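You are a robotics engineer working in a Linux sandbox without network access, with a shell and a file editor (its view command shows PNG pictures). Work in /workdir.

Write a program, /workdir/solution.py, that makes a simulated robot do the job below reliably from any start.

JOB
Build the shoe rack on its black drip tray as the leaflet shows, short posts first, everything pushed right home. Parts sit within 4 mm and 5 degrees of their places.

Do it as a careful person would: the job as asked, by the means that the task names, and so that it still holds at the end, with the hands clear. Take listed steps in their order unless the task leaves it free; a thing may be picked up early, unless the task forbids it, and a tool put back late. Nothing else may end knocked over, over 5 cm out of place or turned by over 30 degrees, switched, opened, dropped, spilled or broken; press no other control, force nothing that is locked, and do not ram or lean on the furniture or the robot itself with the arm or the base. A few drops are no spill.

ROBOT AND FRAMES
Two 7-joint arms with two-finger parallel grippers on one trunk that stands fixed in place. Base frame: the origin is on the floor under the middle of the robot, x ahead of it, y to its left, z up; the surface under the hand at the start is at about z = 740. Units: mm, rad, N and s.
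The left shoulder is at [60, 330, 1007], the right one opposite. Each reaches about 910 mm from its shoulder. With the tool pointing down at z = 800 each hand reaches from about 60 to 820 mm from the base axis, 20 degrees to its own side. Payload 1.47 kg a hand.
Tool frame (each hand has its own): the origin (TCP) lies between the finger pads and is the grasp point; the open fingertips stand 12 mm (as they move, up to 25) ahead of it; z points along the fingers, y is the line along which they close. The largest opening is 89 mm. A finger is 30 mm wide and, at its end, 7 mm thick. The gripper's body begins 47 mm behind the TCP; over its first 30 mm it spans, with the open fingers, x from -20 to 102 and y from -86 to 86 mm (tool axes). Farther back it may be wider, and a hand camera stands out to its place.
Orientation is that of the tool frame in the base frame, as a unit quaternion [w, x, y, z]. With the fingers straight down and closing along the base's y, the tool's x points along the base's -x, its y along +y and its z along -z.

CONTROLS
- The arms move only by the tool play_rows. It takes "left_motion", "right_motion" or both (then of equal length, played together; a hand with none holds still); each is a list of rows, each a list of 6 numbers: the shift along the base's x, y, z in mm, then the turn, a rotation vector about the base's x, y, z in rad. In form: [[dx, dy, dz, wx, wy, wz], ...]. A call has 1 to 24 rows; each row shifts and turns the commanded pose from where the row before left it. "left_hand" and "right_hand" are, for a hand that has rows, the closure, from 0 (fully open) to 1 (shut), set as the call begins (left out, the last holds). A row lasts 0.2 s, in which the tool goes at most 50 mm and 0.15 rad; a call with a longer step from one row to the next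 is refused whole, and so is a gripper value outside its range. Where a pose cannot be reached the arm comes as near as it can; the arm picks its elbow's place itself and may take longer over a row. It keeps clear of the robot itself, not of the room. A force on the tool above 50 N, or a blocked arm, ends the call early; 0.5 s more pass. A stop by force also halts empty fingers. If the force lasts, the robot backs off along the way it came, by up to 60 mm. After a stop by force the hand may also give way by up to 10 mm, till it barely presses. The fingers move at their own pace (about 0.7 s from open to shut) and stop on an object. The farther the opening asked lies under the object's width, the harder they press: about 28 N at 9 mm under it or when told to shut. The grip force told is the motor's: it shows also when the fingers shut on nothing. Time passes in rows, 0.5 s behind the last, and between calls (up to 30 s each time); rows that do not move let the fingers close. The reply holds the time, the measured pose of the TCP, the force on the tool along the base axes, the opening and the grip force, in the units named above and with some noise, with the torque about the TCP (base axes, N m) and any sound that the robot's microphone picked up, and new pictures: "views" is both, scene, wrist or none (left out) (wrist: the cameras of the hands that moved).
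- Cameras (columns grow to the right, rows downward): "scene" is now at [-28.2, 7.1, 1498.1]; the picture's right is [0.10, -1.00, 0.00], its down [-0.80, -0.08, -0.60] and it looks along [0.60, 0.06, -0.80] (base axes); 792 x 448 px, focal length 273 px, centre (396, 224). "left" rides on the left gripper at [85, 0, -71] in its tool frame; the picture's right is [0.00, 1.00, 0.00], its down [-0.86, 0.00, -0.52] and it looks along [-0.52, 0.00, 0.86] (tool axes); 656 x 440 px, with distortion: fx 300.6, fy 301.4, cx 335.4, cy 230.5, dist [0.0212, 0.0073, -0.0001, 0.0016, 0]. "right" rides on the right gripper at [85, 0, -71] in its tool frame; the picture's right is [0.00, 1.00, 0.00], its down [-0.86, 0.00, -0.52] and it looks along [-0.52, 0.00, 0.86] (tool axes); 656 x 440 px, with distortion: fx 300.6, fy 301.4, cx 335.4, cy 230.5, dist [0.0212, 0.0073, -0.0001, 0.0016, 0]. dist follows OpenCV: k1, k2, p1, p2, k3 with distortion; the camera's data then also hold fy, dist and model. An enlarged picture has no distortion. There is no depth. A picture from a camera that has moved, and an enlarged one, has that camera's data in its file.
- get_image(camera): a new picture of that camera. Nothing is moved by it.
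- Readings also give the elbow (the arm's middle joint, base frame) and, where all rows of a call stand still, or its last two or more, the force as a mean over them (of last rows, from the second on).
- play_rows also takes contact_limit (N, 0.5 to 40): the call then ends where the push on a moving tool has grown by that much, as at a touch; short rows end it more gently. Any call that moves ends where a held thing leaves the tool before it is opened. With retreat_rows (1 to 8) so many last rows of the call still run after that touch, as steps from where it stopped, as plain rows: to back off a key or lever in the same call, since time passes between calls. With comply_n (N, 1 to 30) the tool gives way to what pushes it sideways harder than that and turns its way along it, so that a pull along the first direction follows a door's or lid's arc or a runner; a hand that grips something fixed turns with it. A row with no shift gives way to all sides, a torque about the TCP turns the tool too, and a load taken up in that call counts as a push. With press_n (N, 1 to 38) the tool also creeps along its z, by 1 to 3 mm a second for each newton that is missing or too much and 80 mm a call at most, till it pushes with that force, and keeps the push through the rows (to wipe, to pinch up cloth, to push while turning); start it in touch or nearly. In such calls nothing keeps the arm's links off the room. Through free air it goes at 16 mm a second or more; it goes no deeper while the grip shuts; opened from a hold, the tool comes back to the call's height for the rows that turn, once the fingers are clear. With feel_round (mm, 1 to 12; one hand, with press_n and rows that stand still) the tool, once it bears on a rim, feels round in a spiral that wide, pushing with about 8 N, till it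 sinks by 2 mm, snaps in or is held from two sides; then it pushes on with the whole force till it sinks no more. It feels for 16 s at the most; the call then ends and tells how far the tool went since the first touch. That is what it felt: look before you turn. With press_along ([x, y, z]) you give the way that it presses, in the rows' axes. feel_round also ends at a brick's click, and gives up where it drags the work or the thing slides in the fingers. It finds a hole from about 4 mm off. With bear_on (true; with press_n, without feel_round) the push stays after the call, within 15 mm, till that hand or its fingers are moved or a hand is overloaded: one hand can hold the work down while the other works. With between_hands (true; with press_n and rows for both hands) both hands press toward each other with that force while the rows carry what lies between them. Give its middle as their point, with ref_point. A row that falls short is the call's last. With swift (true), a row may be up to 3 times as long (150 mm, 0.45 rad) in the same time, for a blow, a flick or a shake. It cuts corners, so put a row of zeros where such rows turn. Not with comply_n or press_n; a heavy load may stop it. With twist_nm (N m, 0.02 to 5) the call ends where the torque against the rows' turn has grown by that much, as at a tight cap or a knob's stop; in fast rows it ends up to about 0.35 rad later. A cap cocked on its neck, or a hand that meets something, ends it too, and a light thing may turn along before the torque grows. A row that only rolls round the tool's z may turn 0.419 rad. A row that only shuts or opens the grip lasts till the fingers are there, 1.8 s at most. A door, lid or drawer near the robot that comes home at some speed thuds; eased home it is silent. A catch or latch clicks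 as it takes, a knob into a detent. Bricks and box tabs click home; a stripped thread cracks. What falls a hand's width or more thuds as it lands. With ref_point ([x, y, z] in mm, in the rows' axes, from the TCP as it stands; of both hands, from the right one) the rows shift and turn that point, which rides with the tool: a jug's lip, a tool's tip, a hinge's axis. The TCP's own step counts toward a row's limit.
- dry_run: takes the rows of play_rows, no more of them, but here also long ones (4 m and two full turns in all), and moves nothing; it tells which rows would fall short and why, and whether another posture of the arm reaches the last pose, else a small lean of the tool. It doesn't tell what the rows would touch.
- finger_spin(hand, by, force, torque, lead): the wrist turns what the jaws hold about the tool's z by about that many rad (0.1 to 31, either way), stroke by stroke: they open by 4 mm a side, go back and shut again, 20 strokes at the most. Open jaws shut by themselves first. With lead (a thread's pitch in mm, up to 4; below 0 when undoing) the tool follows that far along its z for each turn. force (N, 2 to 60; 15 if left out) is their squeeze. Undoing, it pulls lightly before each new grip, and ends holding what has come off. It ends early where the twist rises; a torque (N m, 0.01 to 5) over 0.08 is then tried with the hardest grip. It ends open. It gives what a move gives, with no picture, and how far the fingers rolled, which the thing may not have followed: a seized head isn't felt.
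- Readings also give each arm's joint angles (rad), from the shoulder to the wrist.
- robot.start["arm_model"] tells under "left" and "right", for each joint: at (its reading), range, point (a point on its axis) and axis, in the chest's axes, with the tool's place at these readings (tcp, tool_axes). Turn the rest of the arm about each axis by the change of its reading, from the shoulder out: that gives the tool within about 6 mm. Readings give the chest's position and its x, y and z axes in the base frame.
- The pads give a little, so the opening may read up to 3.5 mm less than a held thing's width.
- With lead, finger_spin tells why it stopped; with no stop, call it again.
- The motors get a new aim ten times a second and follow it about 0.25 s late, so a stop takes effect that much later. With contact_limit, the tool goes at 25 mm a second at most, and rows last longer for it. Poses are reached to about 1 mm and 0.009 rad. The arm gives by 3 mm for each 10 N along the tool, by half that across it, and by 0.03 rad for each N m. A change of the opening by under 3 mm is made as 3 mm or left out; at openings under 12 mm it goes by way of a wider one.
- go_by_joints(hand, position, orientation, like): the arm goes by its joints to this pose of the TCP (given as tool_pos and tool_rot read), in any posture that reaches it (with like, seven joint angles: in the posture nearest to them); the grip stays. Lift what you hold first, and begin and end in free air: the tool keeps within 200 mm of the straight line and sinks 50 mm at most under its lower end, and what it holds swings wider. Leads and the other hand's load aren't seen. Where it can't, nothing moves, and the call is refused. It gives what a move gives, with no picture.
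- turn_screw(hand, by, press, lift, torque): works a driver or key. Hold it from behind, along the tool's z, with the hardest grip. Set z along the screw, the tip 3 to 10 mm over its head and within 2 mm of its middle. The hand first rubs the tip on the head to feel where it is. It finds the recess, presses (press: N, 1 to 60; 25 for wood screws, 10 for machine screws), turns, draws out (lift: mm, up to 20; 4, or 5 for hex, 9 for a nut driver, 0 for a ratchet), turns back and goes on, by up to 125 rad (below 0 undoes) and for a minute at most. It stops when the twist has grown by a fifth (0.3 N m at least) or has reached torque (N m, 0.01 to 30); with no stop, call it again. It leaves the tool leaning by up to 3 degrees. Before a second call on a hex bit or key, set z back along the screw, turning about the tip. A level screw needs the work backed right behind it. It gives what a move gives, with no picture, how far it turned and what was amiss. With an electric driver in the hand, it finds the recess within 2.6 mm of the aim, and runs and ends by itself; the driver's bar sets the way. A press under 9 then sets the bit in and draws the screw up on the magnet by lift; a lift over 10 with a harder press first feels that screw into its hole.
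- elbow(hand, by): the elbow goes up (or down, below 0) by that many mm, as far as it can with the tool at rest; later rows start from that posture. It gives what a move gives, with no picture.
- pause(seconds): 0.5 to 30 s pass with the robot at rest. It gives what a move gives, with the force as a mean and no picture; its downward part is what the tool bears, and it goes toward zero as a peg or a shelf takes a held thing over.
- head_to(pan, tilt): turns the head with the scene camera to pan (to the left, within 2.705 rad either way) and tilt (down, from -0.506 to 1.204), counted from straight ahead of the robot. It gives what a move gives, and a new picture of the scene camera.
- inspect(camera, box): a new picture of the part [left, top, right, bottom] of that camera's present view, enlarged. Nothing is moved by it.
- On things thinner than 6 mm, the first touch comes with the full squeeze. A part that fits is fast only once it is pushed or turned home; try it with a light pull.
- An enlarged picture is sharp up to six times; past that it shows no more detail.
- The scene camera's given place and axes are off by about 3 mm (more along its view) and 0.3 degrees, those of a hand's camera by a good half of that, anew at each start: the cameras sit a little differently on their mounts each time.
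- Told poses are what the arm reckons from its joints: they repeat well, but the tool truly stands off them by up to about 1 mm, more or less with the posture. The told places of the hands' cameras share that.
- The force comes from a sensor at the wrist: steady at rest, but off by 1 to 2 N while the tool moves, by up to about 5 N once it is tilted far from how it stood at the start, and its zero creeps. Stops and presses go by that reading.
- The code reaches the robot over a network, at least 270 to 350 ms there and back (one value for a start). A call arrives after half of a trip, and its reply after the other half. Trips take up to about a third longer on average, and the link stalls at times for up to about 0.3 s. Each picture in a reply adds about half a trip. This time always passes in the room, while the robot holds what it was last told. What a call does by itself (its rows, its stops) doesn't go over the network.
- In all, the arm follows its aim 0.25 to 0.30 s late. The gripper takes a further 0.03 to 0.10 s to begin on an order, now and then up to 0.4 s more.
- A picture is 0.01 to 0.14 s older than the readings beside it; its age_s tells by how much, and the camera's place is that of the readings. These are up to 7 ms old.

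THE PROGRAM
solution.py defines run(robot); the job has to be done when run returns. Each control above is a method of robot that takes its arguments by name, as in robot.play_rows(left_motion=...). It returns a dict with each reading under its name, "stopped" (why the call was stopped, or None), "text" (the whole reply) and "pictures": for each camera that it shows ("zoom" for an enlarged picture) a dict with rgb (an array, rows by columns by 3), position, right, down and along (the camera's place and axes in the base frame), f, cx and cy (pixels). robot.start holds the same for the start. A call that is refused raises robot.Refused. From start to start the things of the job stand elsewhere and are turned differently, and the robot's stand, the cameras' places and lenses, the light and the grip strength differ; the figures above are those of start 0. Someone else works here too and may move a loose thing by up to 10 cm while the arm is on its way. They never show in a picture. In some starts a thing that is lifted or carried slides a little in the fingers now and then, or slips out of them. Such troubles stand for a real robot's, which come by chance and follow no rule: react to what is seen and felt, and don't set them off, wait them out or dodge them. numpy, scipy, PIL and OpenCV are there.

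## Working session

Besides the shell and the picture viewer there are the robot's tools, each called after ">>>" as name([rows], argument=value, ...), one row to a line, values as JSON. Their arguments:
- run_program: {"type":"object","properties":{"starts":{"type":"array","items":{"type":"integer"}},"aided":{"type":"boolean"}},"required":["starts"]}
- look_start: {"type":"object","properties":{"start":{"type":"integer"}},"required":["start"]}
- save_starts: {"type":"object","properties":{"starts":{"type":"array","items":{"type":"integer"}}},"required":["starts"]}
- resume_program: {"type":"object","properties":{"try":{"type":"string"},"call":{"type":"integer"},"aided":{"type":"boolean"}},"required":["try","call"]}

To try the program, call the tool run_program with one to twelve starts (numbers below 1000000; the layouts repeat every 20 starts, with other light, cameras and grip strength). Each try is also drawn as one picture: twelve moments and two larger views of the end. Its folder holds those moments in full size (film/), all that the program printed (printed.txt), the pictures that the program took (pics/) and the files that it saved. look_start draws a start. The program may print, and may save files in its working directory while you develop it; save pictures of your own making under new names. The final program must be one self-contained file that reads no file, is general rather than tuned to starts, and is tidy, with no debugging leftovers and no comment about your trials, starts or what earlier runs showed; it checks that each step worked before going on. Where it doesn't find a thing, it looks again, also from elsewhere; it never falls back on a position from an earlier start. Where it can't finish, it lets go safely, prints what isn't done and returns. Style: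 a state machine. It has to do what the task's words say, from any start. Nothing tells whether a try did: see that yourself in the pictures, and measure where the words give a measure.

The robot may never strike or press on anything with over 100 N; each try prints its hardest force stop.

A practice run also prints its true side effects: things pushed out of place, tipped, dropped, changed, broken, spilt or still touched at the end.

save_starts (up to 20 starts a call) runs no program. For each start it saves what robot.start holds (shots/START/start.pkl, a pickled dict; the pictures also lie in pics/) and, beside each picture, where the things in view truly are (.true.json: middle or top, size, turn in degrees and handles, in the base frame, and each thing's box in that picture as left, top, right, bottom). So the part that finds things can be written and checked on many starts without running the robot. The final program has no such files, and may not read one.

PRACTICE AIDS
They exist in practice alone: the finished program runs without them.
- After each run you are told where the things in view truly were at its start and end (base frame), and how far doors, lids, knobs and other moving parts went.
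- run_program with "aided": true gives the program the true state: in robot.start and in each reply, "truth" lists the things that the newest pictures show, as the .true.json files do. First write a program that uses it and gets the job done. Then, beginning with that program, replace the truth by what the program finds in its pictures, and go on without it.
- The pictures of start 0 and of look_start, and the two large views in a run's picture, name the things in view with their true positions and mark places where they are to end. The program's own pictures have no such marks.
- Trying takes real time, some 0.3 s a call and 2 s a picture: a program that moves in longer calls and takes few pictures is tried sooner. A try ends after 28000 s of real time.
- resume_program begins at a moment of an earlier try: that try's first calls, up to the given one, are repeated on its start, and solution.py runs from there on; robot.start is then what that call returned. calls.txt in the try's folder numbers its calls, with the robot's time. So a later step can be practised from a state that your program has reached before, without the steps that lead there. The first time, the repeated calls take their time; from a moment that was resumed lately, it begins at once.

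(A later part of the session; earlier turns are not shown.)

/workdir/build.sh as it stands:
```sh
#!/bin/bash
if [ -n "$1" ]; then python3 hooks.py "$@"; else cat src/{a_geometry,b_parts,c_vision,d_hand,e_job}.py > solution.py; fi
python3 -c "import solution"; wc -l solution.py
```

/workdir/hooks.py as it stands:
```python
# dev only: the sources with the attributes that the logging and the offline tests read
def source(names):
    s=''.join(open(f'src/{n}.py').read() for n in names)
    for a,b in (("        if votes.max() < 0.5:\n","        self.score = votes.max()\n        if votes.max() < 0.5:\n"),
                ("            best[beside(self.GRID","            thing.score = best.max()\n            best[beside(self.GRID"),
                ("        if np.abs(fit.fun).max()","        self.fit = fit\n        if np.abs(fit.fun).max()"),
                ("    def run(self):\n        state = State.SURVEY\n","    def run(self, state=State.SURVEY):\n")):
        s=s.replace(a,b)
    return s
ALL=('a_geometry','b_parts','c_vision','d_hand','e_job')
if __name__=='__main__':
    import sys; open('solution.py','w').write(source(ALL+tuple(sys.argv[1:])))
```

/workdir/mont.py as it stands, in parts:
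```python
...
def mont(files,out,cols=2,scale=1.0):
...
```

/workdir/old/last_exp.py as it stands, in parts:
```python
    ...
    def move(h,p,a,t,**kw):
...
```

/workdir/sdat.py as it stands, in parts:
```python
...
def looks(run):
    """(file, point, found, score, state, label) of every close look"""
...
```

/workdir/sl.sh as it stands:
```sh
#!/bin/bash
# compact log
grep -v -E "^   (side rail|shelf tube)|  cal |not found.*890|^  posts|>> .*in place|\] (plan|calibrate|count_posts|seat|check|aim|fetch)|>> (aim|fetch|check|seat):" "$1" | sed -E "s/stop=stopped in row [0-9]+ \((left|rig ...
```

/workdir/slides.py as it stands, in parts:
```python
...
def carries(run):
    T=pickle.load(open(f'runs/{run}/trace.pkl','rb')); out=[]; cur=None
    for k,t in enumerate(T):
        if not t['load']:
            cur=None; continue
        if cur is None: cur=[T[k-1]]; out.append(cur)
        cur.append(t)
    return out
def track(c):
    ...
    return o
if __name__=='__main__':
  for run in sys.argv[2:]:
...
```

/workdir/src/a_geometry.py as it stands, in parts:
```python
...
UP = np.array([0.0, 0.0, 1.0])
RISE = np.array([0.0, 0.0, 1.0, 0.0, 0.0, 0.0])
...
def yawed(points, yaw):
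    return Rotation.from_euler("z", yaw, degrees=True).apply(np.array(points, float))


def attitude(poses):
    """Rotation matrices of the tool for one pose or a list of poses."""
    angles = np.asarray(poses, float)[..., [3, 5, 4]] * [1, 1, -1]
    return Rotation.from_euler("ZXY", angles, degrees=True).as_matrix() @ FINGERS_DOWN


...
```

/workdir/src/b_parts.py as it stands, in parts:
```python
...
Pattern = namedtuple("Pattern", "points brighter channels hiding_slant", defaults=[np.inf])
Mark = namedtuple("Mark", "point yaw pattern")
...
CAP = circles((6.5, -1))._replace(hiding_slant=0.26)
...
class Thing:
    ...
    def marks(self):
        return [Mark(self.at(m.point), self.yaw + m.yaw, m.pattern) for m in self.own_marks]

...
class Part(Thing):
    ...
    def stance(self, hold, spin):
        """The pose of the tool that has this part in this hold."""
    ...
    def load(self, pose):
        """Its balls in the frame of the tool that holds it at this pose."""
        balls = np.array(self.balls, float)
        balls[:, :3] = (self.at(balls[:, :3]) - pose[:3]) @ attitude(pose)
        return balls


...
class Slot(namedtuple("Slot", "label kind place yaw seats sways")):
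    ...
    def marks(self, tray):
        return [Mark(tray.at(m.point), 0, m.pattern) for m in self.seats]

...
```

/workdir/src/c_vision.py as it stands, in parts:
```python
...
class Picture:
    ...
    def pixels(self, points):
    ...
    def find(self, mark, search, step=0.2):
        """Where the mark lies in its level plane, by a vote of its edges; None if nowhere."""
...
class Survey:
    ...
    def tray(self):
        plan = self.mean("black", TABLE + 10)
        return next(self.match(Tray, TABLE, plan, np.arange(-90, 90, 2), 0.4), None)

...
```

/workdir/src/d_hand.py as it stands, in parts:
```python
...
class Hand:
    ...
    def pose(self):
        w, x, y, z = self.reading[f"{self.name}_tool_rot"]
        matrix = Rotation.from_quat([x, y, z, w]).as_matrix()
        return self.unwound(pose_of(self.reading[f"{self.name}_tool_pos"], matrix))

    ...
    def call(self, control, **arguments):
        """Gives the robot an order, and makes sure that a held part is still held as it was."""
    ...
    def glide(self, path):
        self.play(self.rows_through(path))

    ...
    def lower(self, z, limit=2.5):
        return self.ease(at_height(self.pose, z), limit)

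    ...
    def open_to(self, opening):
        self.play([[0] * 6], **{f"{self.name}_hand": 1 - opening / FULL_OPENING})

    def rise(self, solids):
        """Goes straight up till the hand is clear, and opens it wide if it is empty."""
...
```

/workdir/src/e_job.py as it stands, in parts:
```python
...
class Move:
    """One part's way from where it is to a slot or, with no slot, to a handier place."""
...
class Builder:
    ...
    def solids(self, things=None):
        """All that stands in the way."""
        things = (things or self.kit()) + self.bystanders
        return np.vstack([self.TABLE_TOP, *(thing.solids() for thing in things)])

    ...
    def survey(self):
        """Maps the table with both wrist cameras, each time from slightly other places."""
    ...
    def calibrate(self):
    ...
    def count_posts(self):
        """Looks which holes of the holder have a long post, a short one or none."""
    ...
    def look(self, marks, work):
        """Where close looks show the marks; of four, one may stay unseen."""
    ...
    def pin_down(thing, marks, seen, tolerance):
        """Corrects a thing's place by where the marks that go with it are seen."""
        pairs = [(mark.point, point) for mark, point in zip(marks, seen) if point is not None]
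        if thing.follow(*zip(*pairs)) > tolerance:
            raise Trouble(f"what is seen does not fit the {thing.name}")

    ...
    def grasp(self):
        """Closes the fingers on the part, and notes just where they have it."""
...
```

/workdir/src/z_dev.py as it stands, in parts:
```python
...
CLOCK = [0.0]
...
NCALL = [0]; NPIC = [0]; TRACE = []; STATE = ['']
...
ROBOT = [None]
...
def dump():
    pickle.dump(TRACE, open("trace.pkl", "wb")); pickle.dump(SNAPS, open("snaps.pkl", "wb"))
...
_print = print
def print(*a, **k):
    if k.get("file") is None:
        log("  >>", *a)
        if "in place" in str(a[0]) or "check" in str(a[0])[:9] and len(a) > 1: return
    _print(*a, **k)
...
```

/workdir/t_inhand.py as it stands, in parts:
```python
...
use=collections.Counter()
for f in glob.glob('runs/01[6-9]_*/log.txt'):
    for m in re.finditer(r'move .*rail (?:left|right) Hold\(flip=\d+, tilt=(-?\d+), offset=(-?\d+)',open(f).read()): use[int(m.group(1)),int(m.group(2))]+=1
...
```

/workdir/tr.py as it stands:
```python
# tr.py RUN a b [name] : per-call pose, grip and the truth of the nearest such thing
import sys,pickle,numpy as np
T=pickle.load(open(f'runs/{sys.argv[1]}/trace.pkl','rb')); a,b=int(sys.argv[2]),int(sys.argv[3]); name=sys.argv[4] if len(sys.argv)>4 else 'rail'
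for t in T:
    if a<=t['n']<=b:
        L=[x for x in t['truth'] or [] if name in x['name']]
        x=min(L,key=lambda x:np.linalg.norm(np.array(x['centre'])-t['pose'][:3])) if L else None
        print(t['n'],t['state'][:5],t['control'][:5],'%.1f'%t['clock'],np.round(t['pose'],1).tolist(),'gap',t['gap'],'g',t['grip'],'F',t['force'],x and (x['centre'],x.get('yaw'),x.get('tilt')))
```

```bash
cd /workdir && python3 tr.py 020_start331 380 394 tray | sed 's/gap.*F/F/' | cut -c1-150; python3 - <<'EOF'
import pickle,numpy as np
T=pickle.load(open('runs/020_start331/trace.pkl','rb'))
for t in T:
    if 385<=t['n']<=394 and t['control']!='inspect':
        print(t['n'],t['elbow'],t['joints'],[(x['name'][:6],x['centre'],x.get('tilt')) for x in t['truth'] if 'long' in x['name'] or 'hold' in x['name']])
EOF
grep -E "#3(8[6-9]|9[0-5])" runs/020_start331/log.txt | cut -c1-250 | head; ls runs/020_start331/film runs/020_start331/pics | grep -E "^(38|39)[0-9]_.*png|s.png" | tr '\n' ' '
```

```text
380 fetch go_by 694.0 [399.9, -479.8, 1120.1, -0.1, 10.1, 0.1] F [-0.3, -0.1, -0.3] ([591.0, 39.0, 754.0], -88.0, 0)
381 fetch play_ 698.3 [388.4, 172.0, 924.5, -75.2, 29.9, 0.2] F [-0.3, 0.4, 0.7] ([591.0, 39.0, 754.0], -88.0, 0)
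382 fetch inspe 698.3 [388.4, 172.0, 924.5, -75.2, 29.9, 0.2] F None ([591.0, 39.0, 754.0], -88.0, 0)
383 fetch play_ 700.3 [388.5, 172.5, 924.1, -75.1, 29.9, 0.1] F [-0.2, 0.2, 0.4] ([591.0, 39.0, 754.0], -88.0, 0)
384 fetch play_ 701.4 [388.2, 172.9, 936.6, -75.1, 29.9, 0.1] F [0.0, 0.3, 0.5] ([591.0, 39.0, 754.0], -88.0, 0)
385 fetch play_ 702.6 [397.2, 140.9, 936.7, -75.0, 21.9, -0.0] F [-0.2, 0.6, 0.3] ([591.0, 39.0, 754.0], -88.0, 0)
386 fetch play_ 706.0 [396.9, 140.9, 870.9, -74.9, 22.1, -0.0] F [0.0, 0.7, 0.3] ([591.0, 39.0, 754.0], -88.0, 0)
387 fetch play_ 707.3 [396.9, 140.9, 871.1, -74.9, 22.1, -0.0] F [0.0, 0.4, 0.5] ([591.0, 39.0, 754.0], -88.0, 0)
388 fetch play_ 708.6 [396.3, 140.8, 917.5, -75.0, 22.1, -0.2] F [-0.7, 0.0, -0.3] ([591.0, 39.0, 754.0], -88.0, 0)
389 aim play_ 710.3 [396.8, 140.8, 981.2, -75.0, 22.2, -0.3] F [-0.6, 0.2, -0.3] ([591.0, 39.0, 754.0], -88.0, 0)
390 aim play_ 713.2 [626.7, 233.4, 980.3, -27.9, 15.0, 0.3] F [0.1, 0.2, 0.1] ([611.0, 56.0, 754.0], -94.0, 0)
391 aim inspe 713.2 [626.7, 233.4, 980.3, -27.9, 15.0, 0.3] F None ([611.0, 56.0, 754.0], -94.0, 0)
392 aim play_ 716.3 [651.1, 242.7, 905.3, -72.5, 15.3, -0.2] F [-0.4, 0.1, -0.1] ([611.0, 56.0, 754.0], -94.0, 0)
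393 aim inspe 716.3 [651.1, 242.7, 905.3, -72.5, 15.3, -0.2] F None ([611.0, 56.0, 754.0], -94.0, 0)
394 put_b play_ 718.3 [651.5, 242.8, 980.3, -72.4, 15.3, -0.2] F [-0.2, 0.4, 0.1] ([611.0, 56.0, 754.0], -94.0, 0)
385 [171.1, 595.1, 1084.9] [-1.342, 1.37, 1.967, 2.525, -1.105, 1.244, -0.077] [('long p', [696.0, -115.0, 893.0], 0), ('long p', [388.0, 228.0, 815.0], 0), ('long p', [392.0, 183.0, 815.0], 0), ('long p', [396.0, 139.0, 815.0], 0)]
386 [171.0, 598.9, 1068.1] [-1.358, 1.395, 1.768, 2.597, -1.288, 1.136, -0.065] [('long p', [696.0, -115.0, 893.0], 0), ('long p', [388.0, 228.0, 815.0], 0), ('long p', [392.0, 183.0, 815.0], 0), ('long p', [396.0, 139.0, 815.0], 0)]
387 [171.0, 598.9, 1068.1] [-1.358, 1.395, 1.768, 2.597, -1.288, 1.136, -0.065] [('long p', [696.0, -115.0, 893.0], 0), ('long p', [388.0, 228.0, 815.0], 0), ('long p', [392.0, 183.0, 815.0], 0), ('long p', [397.0, 139.0, 815.0], 0)]
388 [170.8, 597.0, 1077.1] [-1.347, 1.391, 1.913, 2.552, -1.157, 1.222, -0.072] [('long p', [696.0, -115.0, 893.0], 0), ('long p', [388.0, 228.0, 815.0], 0), ('long p', [392.0, 183.0, 815.0], 0), ('long p', [396.0, 139.0, 837.0], 0)]
389 [174.0, 590.0, 1096.8] [-1.318, 1.347, 2.08, 2.452, -0.998, 1.318, -0.082] [('long p', [696.0, -115.0, 893.0], 0), ('long p', [388.0, 228.0, 815.0], 0), ('long p', [392.0, 183.0, 815.0], 0), ('long p', [397.0, 139.0, 901.0], 0)]
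390 [233.1, 515.8, 1162.2] [-1.026, 1.033, 1.696, 1.794, -1.108, 1.316, 0.325] [('long p', [698.0, -111.0, 893.0], 0), ('long p', [388.0, 228.0, 815.0], 0), ('long p', [392.0, 183.0, 815.0], 0), ('long p', [607.0, 244.0, 902.0], 20)]
392 [269.9, 522.0, 1092.8] [-0.927, 1.281, 1.625, 1.637, -1.138, 1.379, -0.553] [('long p', [698.0, -111.0, 893.0], 0), ('long p', [388.0, 228.0, 815.0], 0), ('long p', [392.0, 183.0, 815.0], 0), ('long p', [644.0, 264.0, 827.0], 20)]
394 [270.1, 506.9, 1120.9] [-0.888, 1.196, 1.716, 1.518, -1.052, 1.503, -0.571] [('long p', [698.0, -111.0, 893.0], 0), ('long p', [388.0, 228.0, 815.0], 0), ('long p', [392.0, 183.0, 815.0], 0), ('long p', [644.0, 264.0, 902.0], 20)]
    #386 play_rows {'contact_limit': 6} -> z 870.9 xy [396.9, 140.9] F [0.0, 0.7, 0.3] T [-0.07, 0.0, 0.0] gap 27.5 stop=None rows 7
[709s #388] aim
    #391 not found [683.4, 203.8, 838.0] score 0.28
    #393 not found [683.4, 203.8, 838.0] score 0.30
[716s #393] put_back
00_0s.png 01_57s.png 02_110s.png 03_177s.png 04_284s.png 05_437s.png 06_611s.png 07_801s.png 08_988s.png 09_1217s.png 10_1500s.png 11_1820s.png 380_zoom.png 382_zoom.png 384_zoom.png 398_zoom.png 
```

```bash
cd /workdir && python3 slides.py 2.8 $(ls -d runs/020_*) | cut -c1-200; ./sl.sh runs/020_start339/log.txt | grep -B6 "TROUBLE" | cut -c1-150; ./sl.sh runs/020_start334/log.txt | grep -B5 -A8 "TROUBLE" | cut -c1-150;  ./sl.sh runs/020_start335/log.txt | grep -B12 -A7 "TROUBLE" | cut -c1-150
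```

```text
start328 side rail tilt-12 grip 27.8 #187a(17s)[0,0,4]t24 #190s(25s)[0,-1,9]t3
start328 shelf tube tilt25 grip 27.6 #249a(8s)[2,0,1]t3
start328 side rail tilt37 grip 27.7 #458a(9s)[0,2,1]t20 #468s(24s)[1,3,-1]t0
start329 side rail tilt25 grip 28.1 #187a(7s)[-1,0,3]t0 #189a(10s)[-2,0,7]t5
start329 side rail tilt25 grip 27.8 #225s(12s)[-2,-1,5]t0
start329 side rail tilt25 grip 28.5 #501a(9s)[-2,-1,2]t0
start331 long post tilt22 grip 25.5 #388f(1s)[-9,0,23]t0 #390a(6s)[-22,0,17]t20 #395p(14s)[-31,-1,11]t22 #398p(24s)[-32,0,9]t25 #399p(27s)[-35,0,6]t29 #400p(30s)[-38,0,0]t35
start331 long post tilt32 grip 28.1 #458f(1s)[-8,-1,12]t0 #465s(17s)[-9,0,11]t2 #474p(74s)[-9,0,9]t3
start336 side rail tilt25 grip 26.2 #457a(10s)[-1,0,5]t5 #463s(18s)[0,0,3]t2 #464s(21s)[1,0,1]t0
start339 side rail tilt12 grip 27.8 #549a(7s)[-1,0,2]t1 #551a(9s)[-1,0,5]t1
  move upper left rail left H(180,25,0) [354.0,470.0,762.0] 90 S(0,0) -> [519.0,163.7,970.0] S(0,0) 0.9
    #493 elbow 98: [-6.9,571.2,1169.0] -> [-54.1,434.1,1262.0] moved [0.1,-0.1,0.2,0.0,-0.1,0.1] 1.9s
    #495 sight [356.9,370.6,784.0] off [2.9,-1.4] slant [-0.02,-0.02] h 134 score 0.78 tilt 30 pic 113
    #498 sight [355.2,565.7,784.0] off [1.2,-2.3] slant [0.01,0.01] h 139 score 0.77 tilt 30 pic 114
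    #502 {cl: 6} -> z 778.5 xy [347.3,471.6] F [-1.3,-1.5,-0.2] gap 32.8  rows 6
  part was [356.1,468.2,762.0] 90.5 gap 26.0
  TROUBLE the part slipped out of the fingers
    #456 {cl: 6} -> z 777.2 xy [519.2,357.6] F [-0.7,0.2,0.2] gap 32.9  rows 6
  part was [517.2,366.4,762.0] 178.4 gap 25.9
    #462 sight [444.1,-101.7,968.0] off [0.2,2.7] slant [0.11,-0.36] h 134 score 0.87 tilt 15 pic 107
    #464 not found [639.7,-112.4,968.0] score 0.45
    #466 not found [639.7,-112.4,968.0] score 0.45
  TROUBLE nothing is to be seen where expected at [ 640. -112.  968.]
[842s #466] put_back
  set_down at [519.0,357.4,777.3,358.4,-12.0,0.0] shift [-43.8,473.5] yaw -179.3 pinch 0.0
    #469 {cl: 2.5} -> z 778.0 xy [519.4,357.9] F [-0.8,-0.2,0.5] gap 25.9 TOUCH the commanded pose now lies on the row's line,as far along as the tool
  height 0.7 pose off [0.4,0.5,0.7,0.2,-0.1,0.1]
[860s #470] survey
  tray [548.3,51.5,740.0] -2.319289613682612 holder [348.0,44.0,740.0] 84.0 edge 675.0
   leaflet [724.0,-40.0,740.0] 0.0 0.52
   spool of thread [904.0,532.0,740.0] 0.0 0.56
  part was [574.7,-280.0,760.0] -2.7 gap 16.1
    #536 sight [486.3,-54.5,992.0] off [-0.9,2.6] slant [-0.01,-0.05] h 132 score 0.78 tilt 26 pic 123
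    #538 sight [682.5,-52.6,992.0] off [-0.7,2.3] slant [-0.02,-0.03] h 132 score 0.76 tilt 25 pic 124
    #541 sight [482.1,260.6,992.0] off [-1.4,-2.2] slant [-0.01,-0.01] h 138 score 0.77 tilt 25 pic 125
    #543 sight [677.6,262.6,992.0] off [-1.9,-2.5] slant [-0.33,0.03] h 149 score 0.60 tilt 30 pic 126
  tray [583.3,104.0,740.0] 0.66 goal [643.3,104.7,974.0]
  lay_in at [634.0,101.3,992.2,90.9,25.0,-24.0] shift [-1.2,-0.1] yaw 0.2 pinch 4.8
    #547 {cl: 2.5} -> z 1007.9 xy [634.3,97.0] F [0.3,0.1,-0.6] gap 16.1  rows 3
    #549 {cl: 2.5} -> z 999.9 xy [633.5,105.9] F [0.6,0.2,-0.9] gap 16.1 TOUCH the commanded pose now lies on the row's line,as far along as the tool 
    #551 {cl: 2.5} -> z 1000.7 xy [633.3,110.9] F [0.3,0.6,0.2] gap 16.1 TOUCH the commanded pose now lies on the row's line,as far along as the tool 
    #553 {cl: 2.5} -> z 1000.5 xy [634.1,112.5] F [0.3,0.3,0.5] gap 16.1 TOUCH the commanded pose now lies on the row's line,as far along as the tool 
  height 8.3 pose off [0.1,11.2,8.3,0.5,-1.2,-0.1]
  TROUBLE the shelf tube does not go into its seat
[963s #553] put_back
  set_down at [571.3,-284.0,779.5,-2.7,25.0,12.0] shift [-73.0,-383.9] yaw -93.4 pinch 4.8
    #556 {cl: 2.5} -> z 789.7 xy [571.9,-283.9] F [0.1,0.1,-0.8] gap 16.1  rows 24
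    #557 {cl: 2.5} -> z 780.1 xy [572.2,-284.3] F [0.4,0.3,-0.7] gap 16.1 TOUCH the commanded pose now lies on the row's line,as far along as the tool
  height 0.6 pose off [0.9,-0.3,0.6,0.0,-0.1,-0.1]
[983s #558] survey
  tray [583.3,104.0,740.0] 0.6600738972896257 holder [398.0,200.0,740.0] 88.0 edge 725.0
```

```bash
cd /workdir && python3 tr.py 020_start339 503 507 | cut -c1-170; python3 tr.py 020_start331 456 460 long | cut -c1-170; python3 tr.py 020_start328 184 192 | cut -c1-170; python3 - <<'EOF'
import sdat,mont
L=[l for l in sdat.looks('020_start334') if not l['found'] and l['state']=='aim']+[l for l in sdat.looks('020_start335') if l['found'] and l['score']<0.62 and l['state']=='aim']
print([(l['file'],l['score'],l['point']) for l in L])
mont.mont([l['file'] for l in L][:3],'tmp/m.png',3,0.7)
EOF
```

```text
503 fetch play_ 878.7 [347.3, 471.7, 778.6, -89.6, 24.8, 0.1] gap 26.0 g 28.1 F [-1.5, -1.4, -0.1] ([352.0, 469.0, 762.0], -179.0, 0)
504 fetch play_ 879.8 [347.1, 471.8, 797.4, -89.4, 24.9, 0.1] gap 26.0 g 27.8 F [-1.1, -1.5, -0.9] ([351.0, 470.0, 781.0], -179.0, 0)
505 aim play_ 881.3 [347.0, 471.6, 860.3, -89.4, 24.8, 0.0] gap 26.0 g 28.1 F [-0.8, -1.2, -1.1] ([351.0, 469.0, 844.0], -179.0, 0)
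506 surve play_ 885.2 [388.1, 370.9, 877.8, -52.1, 25.0, 0.1] gap 88.4 g 0.1 F [-0.5, -0.8, 0.2] ([402.0, 413.0, 762.0], -139.0, 0)
507 surve play_ 888.5 [399.9, 480.3, 1120.4, 0.1, 10.3, -0.1] gap 88.8 g 0.1 F [0.5, -0.8, 0.3] ([402.0, 413.0, 762.0], -139.0, 0)
456 fetch play_ 834.1 [371.7, 228.2, 872.7, -90.2, 31.7, 0.0] gap 28.1 g 0.0 F [0.0, 0.8, 0.6] ([370.0, 224.0, 815.0], -92.0, 0)
457 fetch play_ 835.3 [371.6, 228.2, 872.9, -90.2, 31.7, 0.0] gap 16.0 g 27.9 F [-0.4, 0.8, 0.6] ([371.0, 224.0, 815.0], -92.0, 0)
458 fetch play_ 836.7 [370.9, 228.6, 918.4, -90.2, 31.7, 0.0] gap 16.0 g 28.1 F [0.0, 0.6, 0.1] ([371.0, 225.0, 846.0], -95.0, 0)
459 aim play_ 839.3 [612.3, 252.8, 919.1, -64.8, 30.1, -0.4] gap 16.0 g 28.0 F [-0.1, 0.1, -0.3] ([613.0, 251.0, 847.0], -70.0, 2)
460 aim inspe 839.3 [612.3, 252.8, 919.1, -64.8, 30.1, -0.4] gap 16.0 g None F None ([613.0, 251.0, 847.0], -70.0, 2)
184 aim play_ 357.4 [646.9, -1.3, 869.7, -146.6, -12.2, -0.0] gap 26.0 g 28.7 F [0.5, -0.3, -0.7] ([649.0, -6.0, 854.0], 123.0, 1)
185 aim play_ 359.8 [599.9, -116.6, 882.8, -179.9, -12.2, 0.0] gap 26.0 g 27.6 F [0.5, -0.3, -0.4] ([600.0, -122.0, 867.0], 90.0, 1)
186 aim inspe 359.8 [599.9, -116.6, 882.8, -179.9, -12.2, 0.0] gap 26.0 g None F None ([599.0, -122.0, 868.0], 90.0, 1)
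187 aim play_ 366.2 [721.0, -2.9, 877.0, -57.5, 12.8, -0.1] gap 26.0 g 27.9 F [0.0, -0.6, -0.7] ([728.0, -7.0, 859.0], -148.0, 24)
188 aim play_ 367.9 [731.6, 10.6, 877.0, -45.4, 15.1, 0.2] gap 26.0 g 27.8 F [0.2, -0.3, -0.8] ([740.0, 7.0, 860.0], -135.0, 27)
189 aim inspe 367.9 [731.6, 10.6, 877.0, -45.4, 15.1, 0.2] gap 26.0 g None F None ([740.0, 7.0, 860.0], -135.0, 27)
190 seat play_ 374.2 [643.0, -53.4, 871.6, -164.7, -9.0, 0.1] gap 26.0 g 28.3 F [0.5, -0.6, -0.6] ([645.0, -58.0, 847.0], 105.0, 3)
191 seat play_ 376.2 [631.6, -60.9, 872.1, -180.4, -12.2, 0.1] gap 26.0 g 28.1 F [0.5, -0.2, -0.6] ([633.0, -66.0, 848.0], 90.0, 1)
192 seat play_ 378.7 [631.8, -60.8, 840.6, -180.3, -11.9, 0.2] gap 26.0 g 27.7 F [0.7, -0.3, 0.8] ([633.0, -66.0, 816.0], 90.0, 0)
[('runs/020_start334/pics/514_zoom.png', 0.45, array([ 639.7, -112.4,  968. ])), ('runs/020_start334/pics/516_zoom.png', 0.45, array([ 639.7, -112.4,  968. ])), ('runs/020_start335/pics/597_zoom.png', 0.6, array([677.6, 262.6, 992. ])), ('runs/020_start335/pics/664_zoom.png', 0.6, array([681.2, -34.4, 992. ])), ('runs/020_start335/pics/668_zoom.png', 0.59, array([678. , 264.6, 992. ])), ('runs/020_start335/pics/707_zoom.png', 0.6, array([678. , 264.3, 992. ])), ('runs/020_start335/pics/746_zoom.png', 0.61, array([677.9, 264.6, 992. ]))]
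```

View /workdir/tmp/m.png

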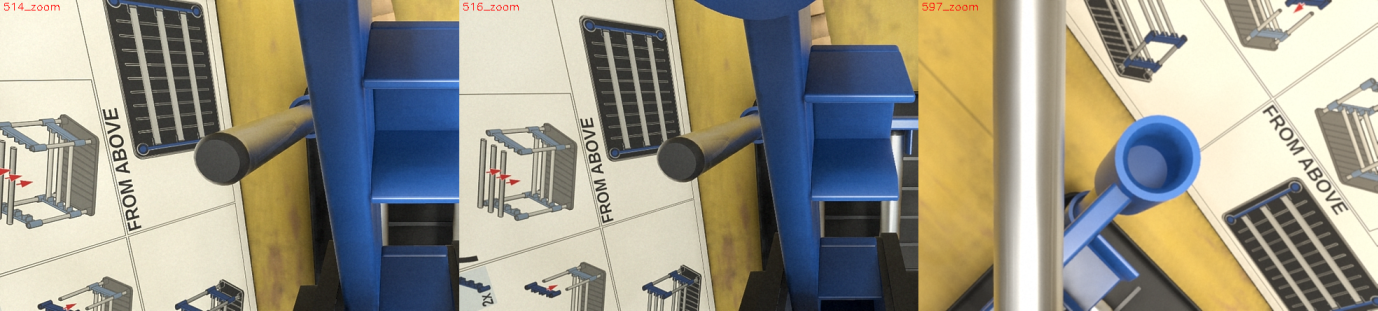

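```bash
cd /workdir && cat > t_dip.py <<'EOF'
import glob,pickle,numpy as np,collections
from slides import *
N=collections.Counter()
for run in sorted(glob.glob('runs/01[6-9]_*')+glob.glob('runs/02*')):
    run=run[5:]
    C=carries(run); g=[t['grip'] for c in C for t in c[1:] if t['grip']]
    if not g: continue
    med=np.median(g); out=[]
    for k,c in enumerate(C):
        o=track(c); name=o[0][2]['name'] if o else '?'
        N[name]+=1
        dips=[(t['n'],t['state'][0],round(t['grip']/med,2)) for t in c[1:] if t['grip'] is not None and t['grip']<0.93*med and t['gap']>10 and t['state']!='seat']
        free=[e for e in o if e[0]['state'] in('fetch','aim')]
        s=max([np.linalg.norm(e[1]) for e in free],default=0)
        if dips or s>2.8: out.append(f"{k}{name.split()[-1][0]}:{s:.0f}"+(str(dips).replace(' ','') if dips else ''))
    if out: print(run[:3],run[9:],med,*out)
print(N)
EOF
python3 t_dip.py | cut -c1-220
```

```text
016 4 27.9 4r:4
018 0 27.9 4r:4
018 2 27.9 4r:4
019 203 27.9 5r:4 13r:11
019 205 27.9 15r:10
019 219 21.9 4r:20[(198,'f',np.float64(0.47))] 5r:5 14r:3 15r:4
020 323 27.9 12p:2[(446,'f',np.float64(0.04))]
020 328 27.9 4r:4 6t:3
020 329 27.9 4r:7 14r:3
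020 331 27.9 10p:28[(388,'f',np.float64(0.91))] 11p:15
020 336 25.9 13r:5
020 339 27.9 15r:6
Counter({'side rail': 201, 'short post': 184, 'long post': 179, 'shelf tube': 142, '?': 132})
```

```bash
cd /workdir && cat > src/x_held.py <<'EOF'


def run(robot):
    ROBOT[0] = robot
    B = Builder(robot)
    try:
        B.survey(); B.calibrate(); B.count_posts()
        hand, rng, data = B.hands[0], np.random.default_rng(int(abs(B.tray.middle[0] * 7 + B.tray.middle[1]))), []
        for post in sorted((p for p in B.loose if isinstance(p, Post)), key=lambda p: p.middle[1])[1:]:
            grips = B.grips(post)
            keys = [k for k in grips if k[0] is hand and grips[k][0] < 4]
            if not keys: continue
            first = True
            for n in range(3):
                key = keys[rng.integers(len(keys))]
                B.move = move = Move(0, hand, key[1], post, grips[key][1], post, grips[key][1])
                if first:
                    B.pin_down(post, post.marks(), B.look(post.marks(), post.stance(move.hold, move.take)), 2.5); first = False
                dz = [0, rng.uniform(5, 16), rng.uniform(16, 28 if type(post) is ShortPost else 40)][n]
                post.middle[2] += dz
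                B.grasp()
                nominal = post.marks()[0].point - hand.pose[:3]
                post.middle[2] -= dz
                hand.glide([hand.pose + 15 * RISE])
                r = hand.call("get_image", camera="left")["pictures"]["left"]
                data.append(dict(pic=r, pose=hand.pose, dz=dz, cap=hand.pose[:3] + nominal, kind=post.name, err=hand.mount_error))
                hand.lower(hand.pose[2] - 15)
                hand.open_to(post.opening)
                hand.rise(B.solids())
                pickle.dump(data, open("held.pkl", "wb"))
    except Exception:
        _print(traceback.format_exc()[-900:])
    _print("clock", CLOCK[0], "calls", NCALL[0])
EOF
./build.sh z_dev x_held
```

```text
1527 solution.py
```

>>> run_program(starts=[1,6,13,18], aided=true)

```text
start 1: the program ran to its end; ended at 632 s after 344 calls; force stops 0; side effects: none; picture: runs/021_start1/film.png
truly, at the start (base frame, mm): rack drip tray middle [535.0, 3.0, 754.0], turned -96.0 degrees; short post middle [317.0, 125.0, 775.0], turned -86.0 degrees; short post middle [320.0, 80.0, 775.0], turned -86.0 degrees; short post middle [323.0, 36.0, 775.0], turned -86.0 degrees; short post middle [326.0, -8.0, 775.0], turned -86.0 degrees; side rail middle [489.0, 248.0, 762.0], turned -85.0 degrees; side rail middle [482.0, 309.0, 762.0], turned -90.0 degrees; shelf tube middle [458.0, -265.0, 760.0], turned 1.0 degrees; shelf tube middle [459.0, -308.0, 760.0], turned 1.0 degrees; shelf tube middle [459.0, -351.0, 760.0], turned 1.0 degrees; long post middle [305.0, 302.0, 815.0], turned -86.0 degrees; long post middle [308.0, 258.0, 815.0], turned -86.0 degrees; long post middle [311.0, 214.0, 815.0], turned -86.0 degrees; long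 post middle [314.0, 169.0, 815.0], turned -86.0 degrees; side rail middle [457.0, 392.0, 762.0], turned -92.0 degrees; side rail middle [519.0, 459.0, 762.0], turned 87.0 degrees
truly, at the end (base frame, mm): rack drip tray middle [535.0, 3.0, 754.0], turned -96.0 degrees; short post middle [315.0, 126.0, 775.0], turned -88.0 degrees; short post middle [320.0, 82.0, 775.0], turned -86.0 degrees; short post middle [322.0, 37.0, 775.0], turned -86.0 degrees; short post middle [326.0, -8.0, 775.0], turned -86.0 degrees; side rail middle [489.0, 248.0, 762.0], turned -85.0 degrees; side rail middle [482.0, 309.0, 762.0], turned -90.0 degrees; shelf tube middle [458.0, -265.0, 760.0], turned 1.0 degrees; shelf tube middle [459.0, -308.0, 760.0], turned 1.0 degrees; shelf tube middle [459.0, -351.0, 760.0], turned 1.0 degrees; long post middle [305.0, 303.0, 815.0], turned -87.0 degrees; long post middle [309.0, 258.0, 815.0], turned -86.0 degrees; long post middle [311.0, 214.0, 815.0], turned -86.0 degrees; long post middle [314.0, 169.0, 815.0], turned -88.0 degrees; side rail middle [457.0, 392.0, 762.0], turned -92.0 degrees; side rail middle [519.0, 459.0, 762.0], turned 87.0 degrees
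clock 631.4 calls 344

start 6: the program ran to its end; ended at 572 s after 337 calls; force stops 0; side effects: none; picture: runs/021_start6/film.png
truly, at the start (base frame, mm): rack drip tray middle [592.0, 162.0, 754.0], turned -90.0 degrees; short post middle [394.0, 292.0, 775.0], turned -84.0 degrees; short post middle [398.0, 248.0, 775.0], turned -84.0 degrees; short post middle [403.0, 204.0, 775.0], turned -84.0 degrees; short post middle [407.0, 160.0, 775.0], turned -84.0 degrees; side rail middle [627.0, 393.0, 762.0], turned -84.0 degrees; side rail middle [599.0, 462.0, 762.0], turned -88.0 degrees; shelf tube middle [498.0, -96.0, 760.0], turned 11.0 degrees; shelf tube middle [506.0, -139.0, 760.0], turned 11.0 degrees; shelf tube middle [514.0, -181.0, 760.0], turned 11.0 degrees; long post middle [376.0, 469.0, 815.0], turned -84.0 degrees; long post middle [380.0, 425.0, 815.0], turned -84.0 degrees; long post middle [385.0, 381.0, 815.0], turned -84.0 degrees; long post middle [389.0, 337.0, 815.0], turned -84.0 degrees; side rail middle [529.0, 548.0, 762.0], turned -83.0 degrees; side rail middle [476.0, 657.0, 762.0], turned -79.0 degrees
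truly, at the end (base frame, mm): rack drip tray middle [592.0, 162.0, 754.0], turned -90.0 degrees; short post middle [392.0, 293.0, 775.0], turned -83.0 degrees; short post middle [397.0, 248.0, 775.0], turned -87.0 degrees; short post middle [402.0, 203.0, 775.0], turned -84.0 degrees; short post middle [406.0, 159.0, 775.0], turned -84.0 degrees; side rail middle [627.0, 393.0, 762.0], turned -84.0 degrees; side rail middle [599.0, 462.0, 762.0], turned -88.0 degrees; shelf tube middle [498.0, -96.0, 760.0], turned 11.0 degrees; shelf tube middle [506.0, -139.0, 760.0], turned 11.0 degrees; shelf tube middle [514.0, -181.0, 760.0], turned 11.0 degrees; long post middle [375.0, 469.0, 815.0], turned -85.0 degrees; long post middle [379.0, 426.0, 815.0], turned -84.0 degrees; long post middle [384.0, 381.0, 815.0], turned -84.0 degrees; long post middle [387.0, 336.0, 815.0], turned -85.0 degrees; side rail middle [529.0, 548.0, 762.0], turned -83.0 degrees; side rail middle [476.0, 657.0, 762.0], turned -79.0 degrees
clock 571.8 calls 337

start 13: the program ran to its end; ended at 565 s after 331 calls; force stops 0; side effects: none; picture: runs/021_start13/film.png
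truly, at the start (base frame, mm): rack drip tray middle [530.0, 42.0, 754.0], turned -88.0 degrees; short post middle [349.0, 101.0, 775.0], turned -86.0 degrees; short post middle [352.0, 56.0, 775.0], turned -86.0 degrees; short post middle [355.0, 12.0, 775.0], turned -86.0 degrees; short post middle [357.0, -33.0, 775.0], turned -86.0 degrees; side rail middle [535.0, 333.0, 762.0], turned -78.0 degrees; side rail middle [566.0, 433.0, 762.0], turned 92.0 degrees; shelf tube middle [555.0, -215.0, 760.0], turned 12.0 degrees; shelf tube middle [564.0, -257.0, 760.0], turned 12.0 degrees; shelf tube middle [574.0, -299.0, 760.0], turned 12.0 degrees; long post middle [337.0, 278.0, 815.0], turned -86.0 degrees; long post middle [340.0, 234.0, 815.0], turned -86.0 degrees; long post middle [343.0, 189.0, 815.0], turned -86.0 degrees; long post middle [346.0, 145.0, 815.0], turned -86.0 degrees; side rail middle [550.0, 574.0, 762.0], turned 105.0 degrees; side rail middle [489.0, 494.0, 762.0], turned -90.0 degrees
truly, at the end (base frame, mm): rack drip tray middle [530.0, 42.0, 754.0], turned -88.0 degrees; short post middle [349.0, 100.0, 775.0], turned -87.0 degrees; short post middle [352.0, 55.0, 775.0], turned -87.0 degrees; short post middle [354.0, 12.0, 775.0], turned -86.0 degrees; short post middle [357.0, -33.0, 775.0], turned -86.0 degrees; side rail middle [535.0, 333.0, 762.0], turned -78.0 degrees; side rail middle [566.0, 433.0, 762.0], turned 92.0 degrees; shelf tube middle [555.0, -215.0, 760.0], turned 12.0 degrees; shelf tube middle [564.0, -257.0, 760.0], turned 12.0 degrees; shelf tube middle [574.0, -299.0, 760.0], turned 12.0 degrees; long post middle [337.0, 278.0, 815.0], turned -85.0 degrees; long post middle [340.0, 234.0, 815.0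], turned -86.0 degrees; long post middle [343.0, 189.0, 815.0], turned -85.0 degrees; long post middle [346.0, 145.0, 815.0], turned -87.0 degrees; side rail middle [550.0, 574.0, 762.0], turned 105.0 degrees; side rail middle [489.0, 494.0, 762.0], turned -90.0 degrees
clock 565.1 calls 331

start 18: the program ran to its end; ended at 516 s after 329 calls; force stops 0; side effects: none; picture: runs/021_start18/film.png
truly, at the start (base frame, mm): rack drip tray middle [610.0, 160.0, 754.0], turned -97.0 degrees; short post middle [405.0, 161.0, 775.0], turned -95.0 degrees; short post middle [401.0, 116.0, 775.0], turned -95.0 degrees; short post middle [397.0, 72.0, 775.0], turned -95.0 degrees; short post middle [393.0, 28.0, 775.0], turned -95.0 degrees; side rail middle [584.0, 403.0, 762.0], turned -87.0 degrees; side rail middle [582.0, 459.0, 762.0], turned -90.0 degrees; shelf tube middle [649.0, -119.0, 760.0], turned -2.0 degrees; shelf tube middle [647.0, -162.0, 760.0], turned -2.0 degrees; shelf tube middle [645.0, -205.0, 760.0], turned -2.0 degrees; long post middle [420.0, 338.0, 815.0], turned -95.0 degrees; long post middle [416.0, 294.0, 815.0], turned -95.0 degrees; long post middle [412.0, 249.0, 815.0], turned -95.0 degrees; long post middle [409.0, 205.0, 815.0], turned -95.0 degrees; side rail middle [690.0, 554.0, 762.0], turned -98.0 degrees; side rail middle [601.0, 655.0, 762.0], turned 78.0 degrees
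truly, at the end (base frame, mm): rack drip tray middle [610.0, 160.0, 754.0], turned -97.0 degrees; short post middle [404.0, 161.0, 775.0], turned -96.0 degrees; short post middle [401.0, 115.0, 775.0], turned -97.0 degrees; short post middle [397.0, 72.0, 775.0], turned -95.0 degrees; short post middle [393.0, 28.0, 775.0], turned -95.0 degrees; side rail middle [584.0, 403.0, 762.0], turned -87.0 degrees; side rail middle [582.0, 459.0, 762.0], turned -90.0 degrees; shelf tube middle [649.0, -119.0, 760.0], turned -2.0 degrees; shelf tube middle [647.0, -162.0, 760.0], turned -2.0 degrees; shelf tube middle [645.0, -205.0, 760.0], turned -2.0 degrees; long post middle [418.0, 337.0, 815.0], turned -94.0 degrees; long post middle [416.0, 293.0, 815.0], turned -95.0 degrees; long post middle [412.0, 249.0, 815.0], turned -95.0 degrees; long post middle [407.0, 205.0, 815.0], turned -96.0 degrees; side rail middle [690.0, 554.0, 762.0], turned -98.0 degrees; side rail middle [601.0, 655.0, 762.0], turned 78.0 degrees
clock 516.2 calls 329
```

```bash
cd /workdir && ./build.sh z_dev && cat > held.py <<'EOF'
import pickle,glob,hooks; exec(hooks.source(hooks.ALL[:3]))
def load():
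    D=[]
    for f in sorted(glob.glob('runs/021_*/held.pkl')):
        for d in pickle.load(open(f,'rb')):
            p=Picture(d['pic']); R=attitude(d['pose'])
            p.eye+=R@d['err'][:3]; p.axes=Rotation.from_rotvec(R@d['err'][3:]).apply(p.axes)
            d['p']=p; d['run']=f.split('/')[1]; D.append(d)
    return D
if __name__=='__main__':
    import mont
    D=load(); print(len(D)); ims=[]
    for d in D[::2][:36]:
        im=d['pic']['rgb'][:,:,::-1].copy()
        u,v=d['p'].pixels(d['cap']); u2,v2=d['p'].pixels(d['cap']-d['dz']*UP)
        cv2.circle(im,(int(u),int(v)),2,(0,0,255),-1); cv2.circle(im,(int(u2),int(v2)),1,(0,255,0),-1)
        im=im[200:440,255:415].copy(); cv2.putText(im,f"{d['kind'][0]} t{d['pose'][4]:.0f} d{d['dz']:.0f}",(2,14),0,.5,(255,0,255),2); ims.append(im)
    mont.mont(ims,'tmp/m.png',9,1.0)
EOF
python3 held.py
```

```text
1494 solution.py
84
```

View /workdir/tmp/m.png

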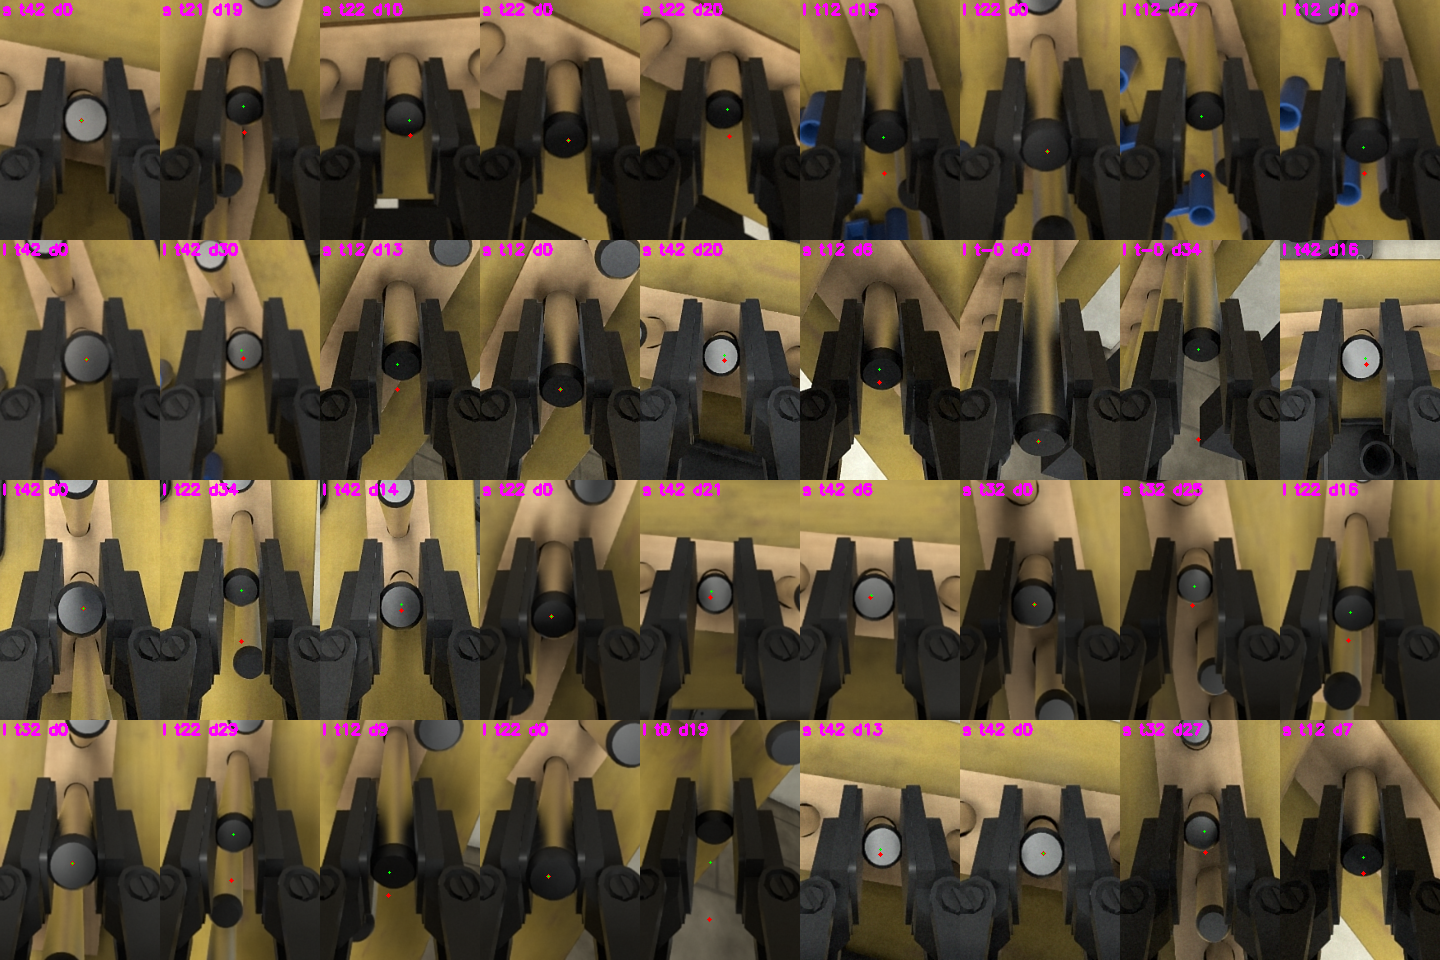

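```bash
cd /workdir && cat > t_held.py <<'EOF'
from held import *
import time
D=load()
def held_pattern(r1=7.6,z1=-0.8,r2=8.0,z2=-3.8,face=1):
    a=np.radians(np.arange(-50,51,5)); b=np.radians(np.arange(0,360,15))
    P=[np.c_[r2*np.cos(a),r2*np.sin(a),z2+0*a],np.c_[-r1*np.cos(a),r1*np.sin(a),z1+0*a]]
    B=[np.c_[np.cos(a),np.sin(a),0*a],np.c_[-np.cos(a),np.sin(a),0*a]]
    if face: P.append(np.c_[6.5*np.cos(b),6.5*np.sin(b),0*b]); B.append(-np.c_[np.cos(b),np.sin(b),0*b])
    return Pattern(np.vstack(P),np.vstack(B),[0,1,2])
def curve(d,pat,search=1.6):
    out=[]
    for s in S:
        d['p'].find(Mark(d['cap']-s*UP,d['pose'][3],pat),search,step=0.4); out.append(d['p'].score)
    return np.array(out)
S=np.arange(0,45,2.0)
for name,pat in (('both',held_pattern()),('noface',held_pattern(face=0)),('r7.8',held_pattern(7.9,-1.2)),('cap',CAP)):
    t=time.time(); C=[curve(d,pat) for d in D]; est=np.array([S[c.argmax()] for c in C]); dz=np.array([d['dz'] for d in D]); e=est-dz
    print(name,'%.2fs'%((time.time()-t)/len(D)),'med',np.median(e).round(1),'p90',np.percentile(abs(e),90).round(1),'zero max',est[dz==0].max(),[(k,round(D[k]['pose'][4]),round(dz[k]),est[k],round(float(C[k].max()),2)) for k in np.where(abs(e)>5)[0]][:12])
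EOF
python3 t_held.py | sed 's/np.float64//g; s/np.int64//g'
```

```text
both 0.06s med 2.0 p90 4.7 zero max 4.0 [((4), 22, 10, (16.0), 0.64), ((7), 32, 10, (16.0), 0.58), ((17), 32, 32, (40.0), 0.64), ((23), 32, 18, (24.0), 0.7), ((62), 0, 19, (34.0), 0.42), ((68), 32, 27, (34.0), 0.67)]
noface 0.05s med 2.2 p90 5.2 zero max 6.0 [((4), 22, 10, (16.0), 0.81), ((7), 32, 10, (16.0), 0.81), ((17), 32, 32, (38.0), 0.82), ((23), 32, 18, (24.0), 0.75), ((50), 32, 25, (32.0), 0.73), ((62), 0, 19, (34.0), 0.7), ((68), 32, 27, (32.0), 0.77), ((76), 32, 12, (18.0), 0.79), ((81), 32, 0, (6.0), 0.65)]
r7.8 0.06s med 3.2 p90 6.1 zero max 6.0 [((4), 22, 10, (16.0), 0.64), ((7), 32, 10, (18.0), 0.59), ((13), 32, 16, (22.0), 0.74), ((17), 32, 32, (40.0), 0.64), ((20), 42, 30, (36.0), 0.78), ((23), 32, 18, (26.0), 0.71), ((38), 22, 34, (40.0), 0.64), ((44), 42, 21, (26.0), 0.82), ((48), 32, 0, (6.0), 0.68), ((50), 32, 25, (32.0), 0.68), ((62), 0, 19, (34.0), 0.42), ((64), 42, 13, (18.0), 0.83)]
cap 0.04s med 0.4 p90 5.2 zero max 6.0 [((7), 32, 10, (16.0), 0.51), ((14), 12, 27, (12.0), 0.57), ((16), 12, 10, (0.0), 0.53), ((17), 32, 32, (40.0), 0.6), ((19), 12, 7, (12.0), 0.56), ((57), 12, 0, (6.0), 0.54), ((62), 0, 19, (34.0), 0.51), ((68), 32, 27, (32.0), 0.68), ((77), 0, 39, (10.0), 0.52)]
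```

```bash
cd /workdir && cat > t_held2.py <<'EOF'
from held import *
D=load(); dz=np.array([d['dz'] for d in D]); dz[62]=34
def circ(*edges):
    o=np.array([yawed([1,0,0],y) for y in np.arange(0,360,7.5)])
    return np.vstack([r*o+z*UP for r,z,_ in edges]),np.vstack([s*o for *_,s in edges])
def pat(r1,z1,r2,lim):
    P,B=circ((6.5,0,-1),(r1,z1,1),(r2,-3.8,1)); k=np.r_[np.ones(48,bool),B[48:96,0]<-lim,B[96:,0]>lim]
    return Pattern(P[k],B[k],[0,1,2])
def pat2(r,z):
    P,B=circ((6.5,0,-1),(r,0,1)); P[48:,2]=np.where(B[48:,0]>0,-3.8,z)
    return Pattern(P,B,[0,1,2])
S=np.arange(0,45,2.0)
for name,p in (('a',pat(7.3,-.5,7.8,.6)),('b',pat(7.4,-1,7.9,.4)),('c',pat2(7.7,-1.5)),('d',pat2(7.9,-2)),('e',pat2(7.5,-1))):
    est=[];mar=[]
    for d in D:
        c=[]
        for s in S:
            d['p'].find(Mark(d['cap']-s*UP,d['pose'][3],p),1.6,step=0.4); c.append(d['p'].score)
        c=np.array(c); est.append(S[c.argmax()]); mar.append(c[S<9].max()-c[S>9].max())
    est=np.array(est); mar=np.array(mar); e=est-dz
    print(name,'med %.1f min %.1f max %.1f'%(np.median(e),e.min(),e.max()),'zero max',est[dz==0].max(),'margin zero %.2f'%mar[dz==0].min(),'margin >14 %.2f'%mar[dz>14].max())
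EOF
python3 t_held2.py
```

```text
a med 2.0 min -14.7 max 12.0 zero max 12.0 margin zero -0.04 margin >14 0.00
b med 2.0 min -2.2 max 22.0 zero max 22.0 margin zero -0.03 margin >14 -0.03
c med 2.0 min -3.2 max 30.0 zero max 30.0 margin zero -0.08 margin >14 -0.19
d med 2.2 min -1.4 max 30.0 zero max 30.0 margin zero -0.10 margin >14 -0.14
e med 1.6 min -3.2 max 30.0 zero max 30.0 margin zero -0.02 margin >14 -0.14
```

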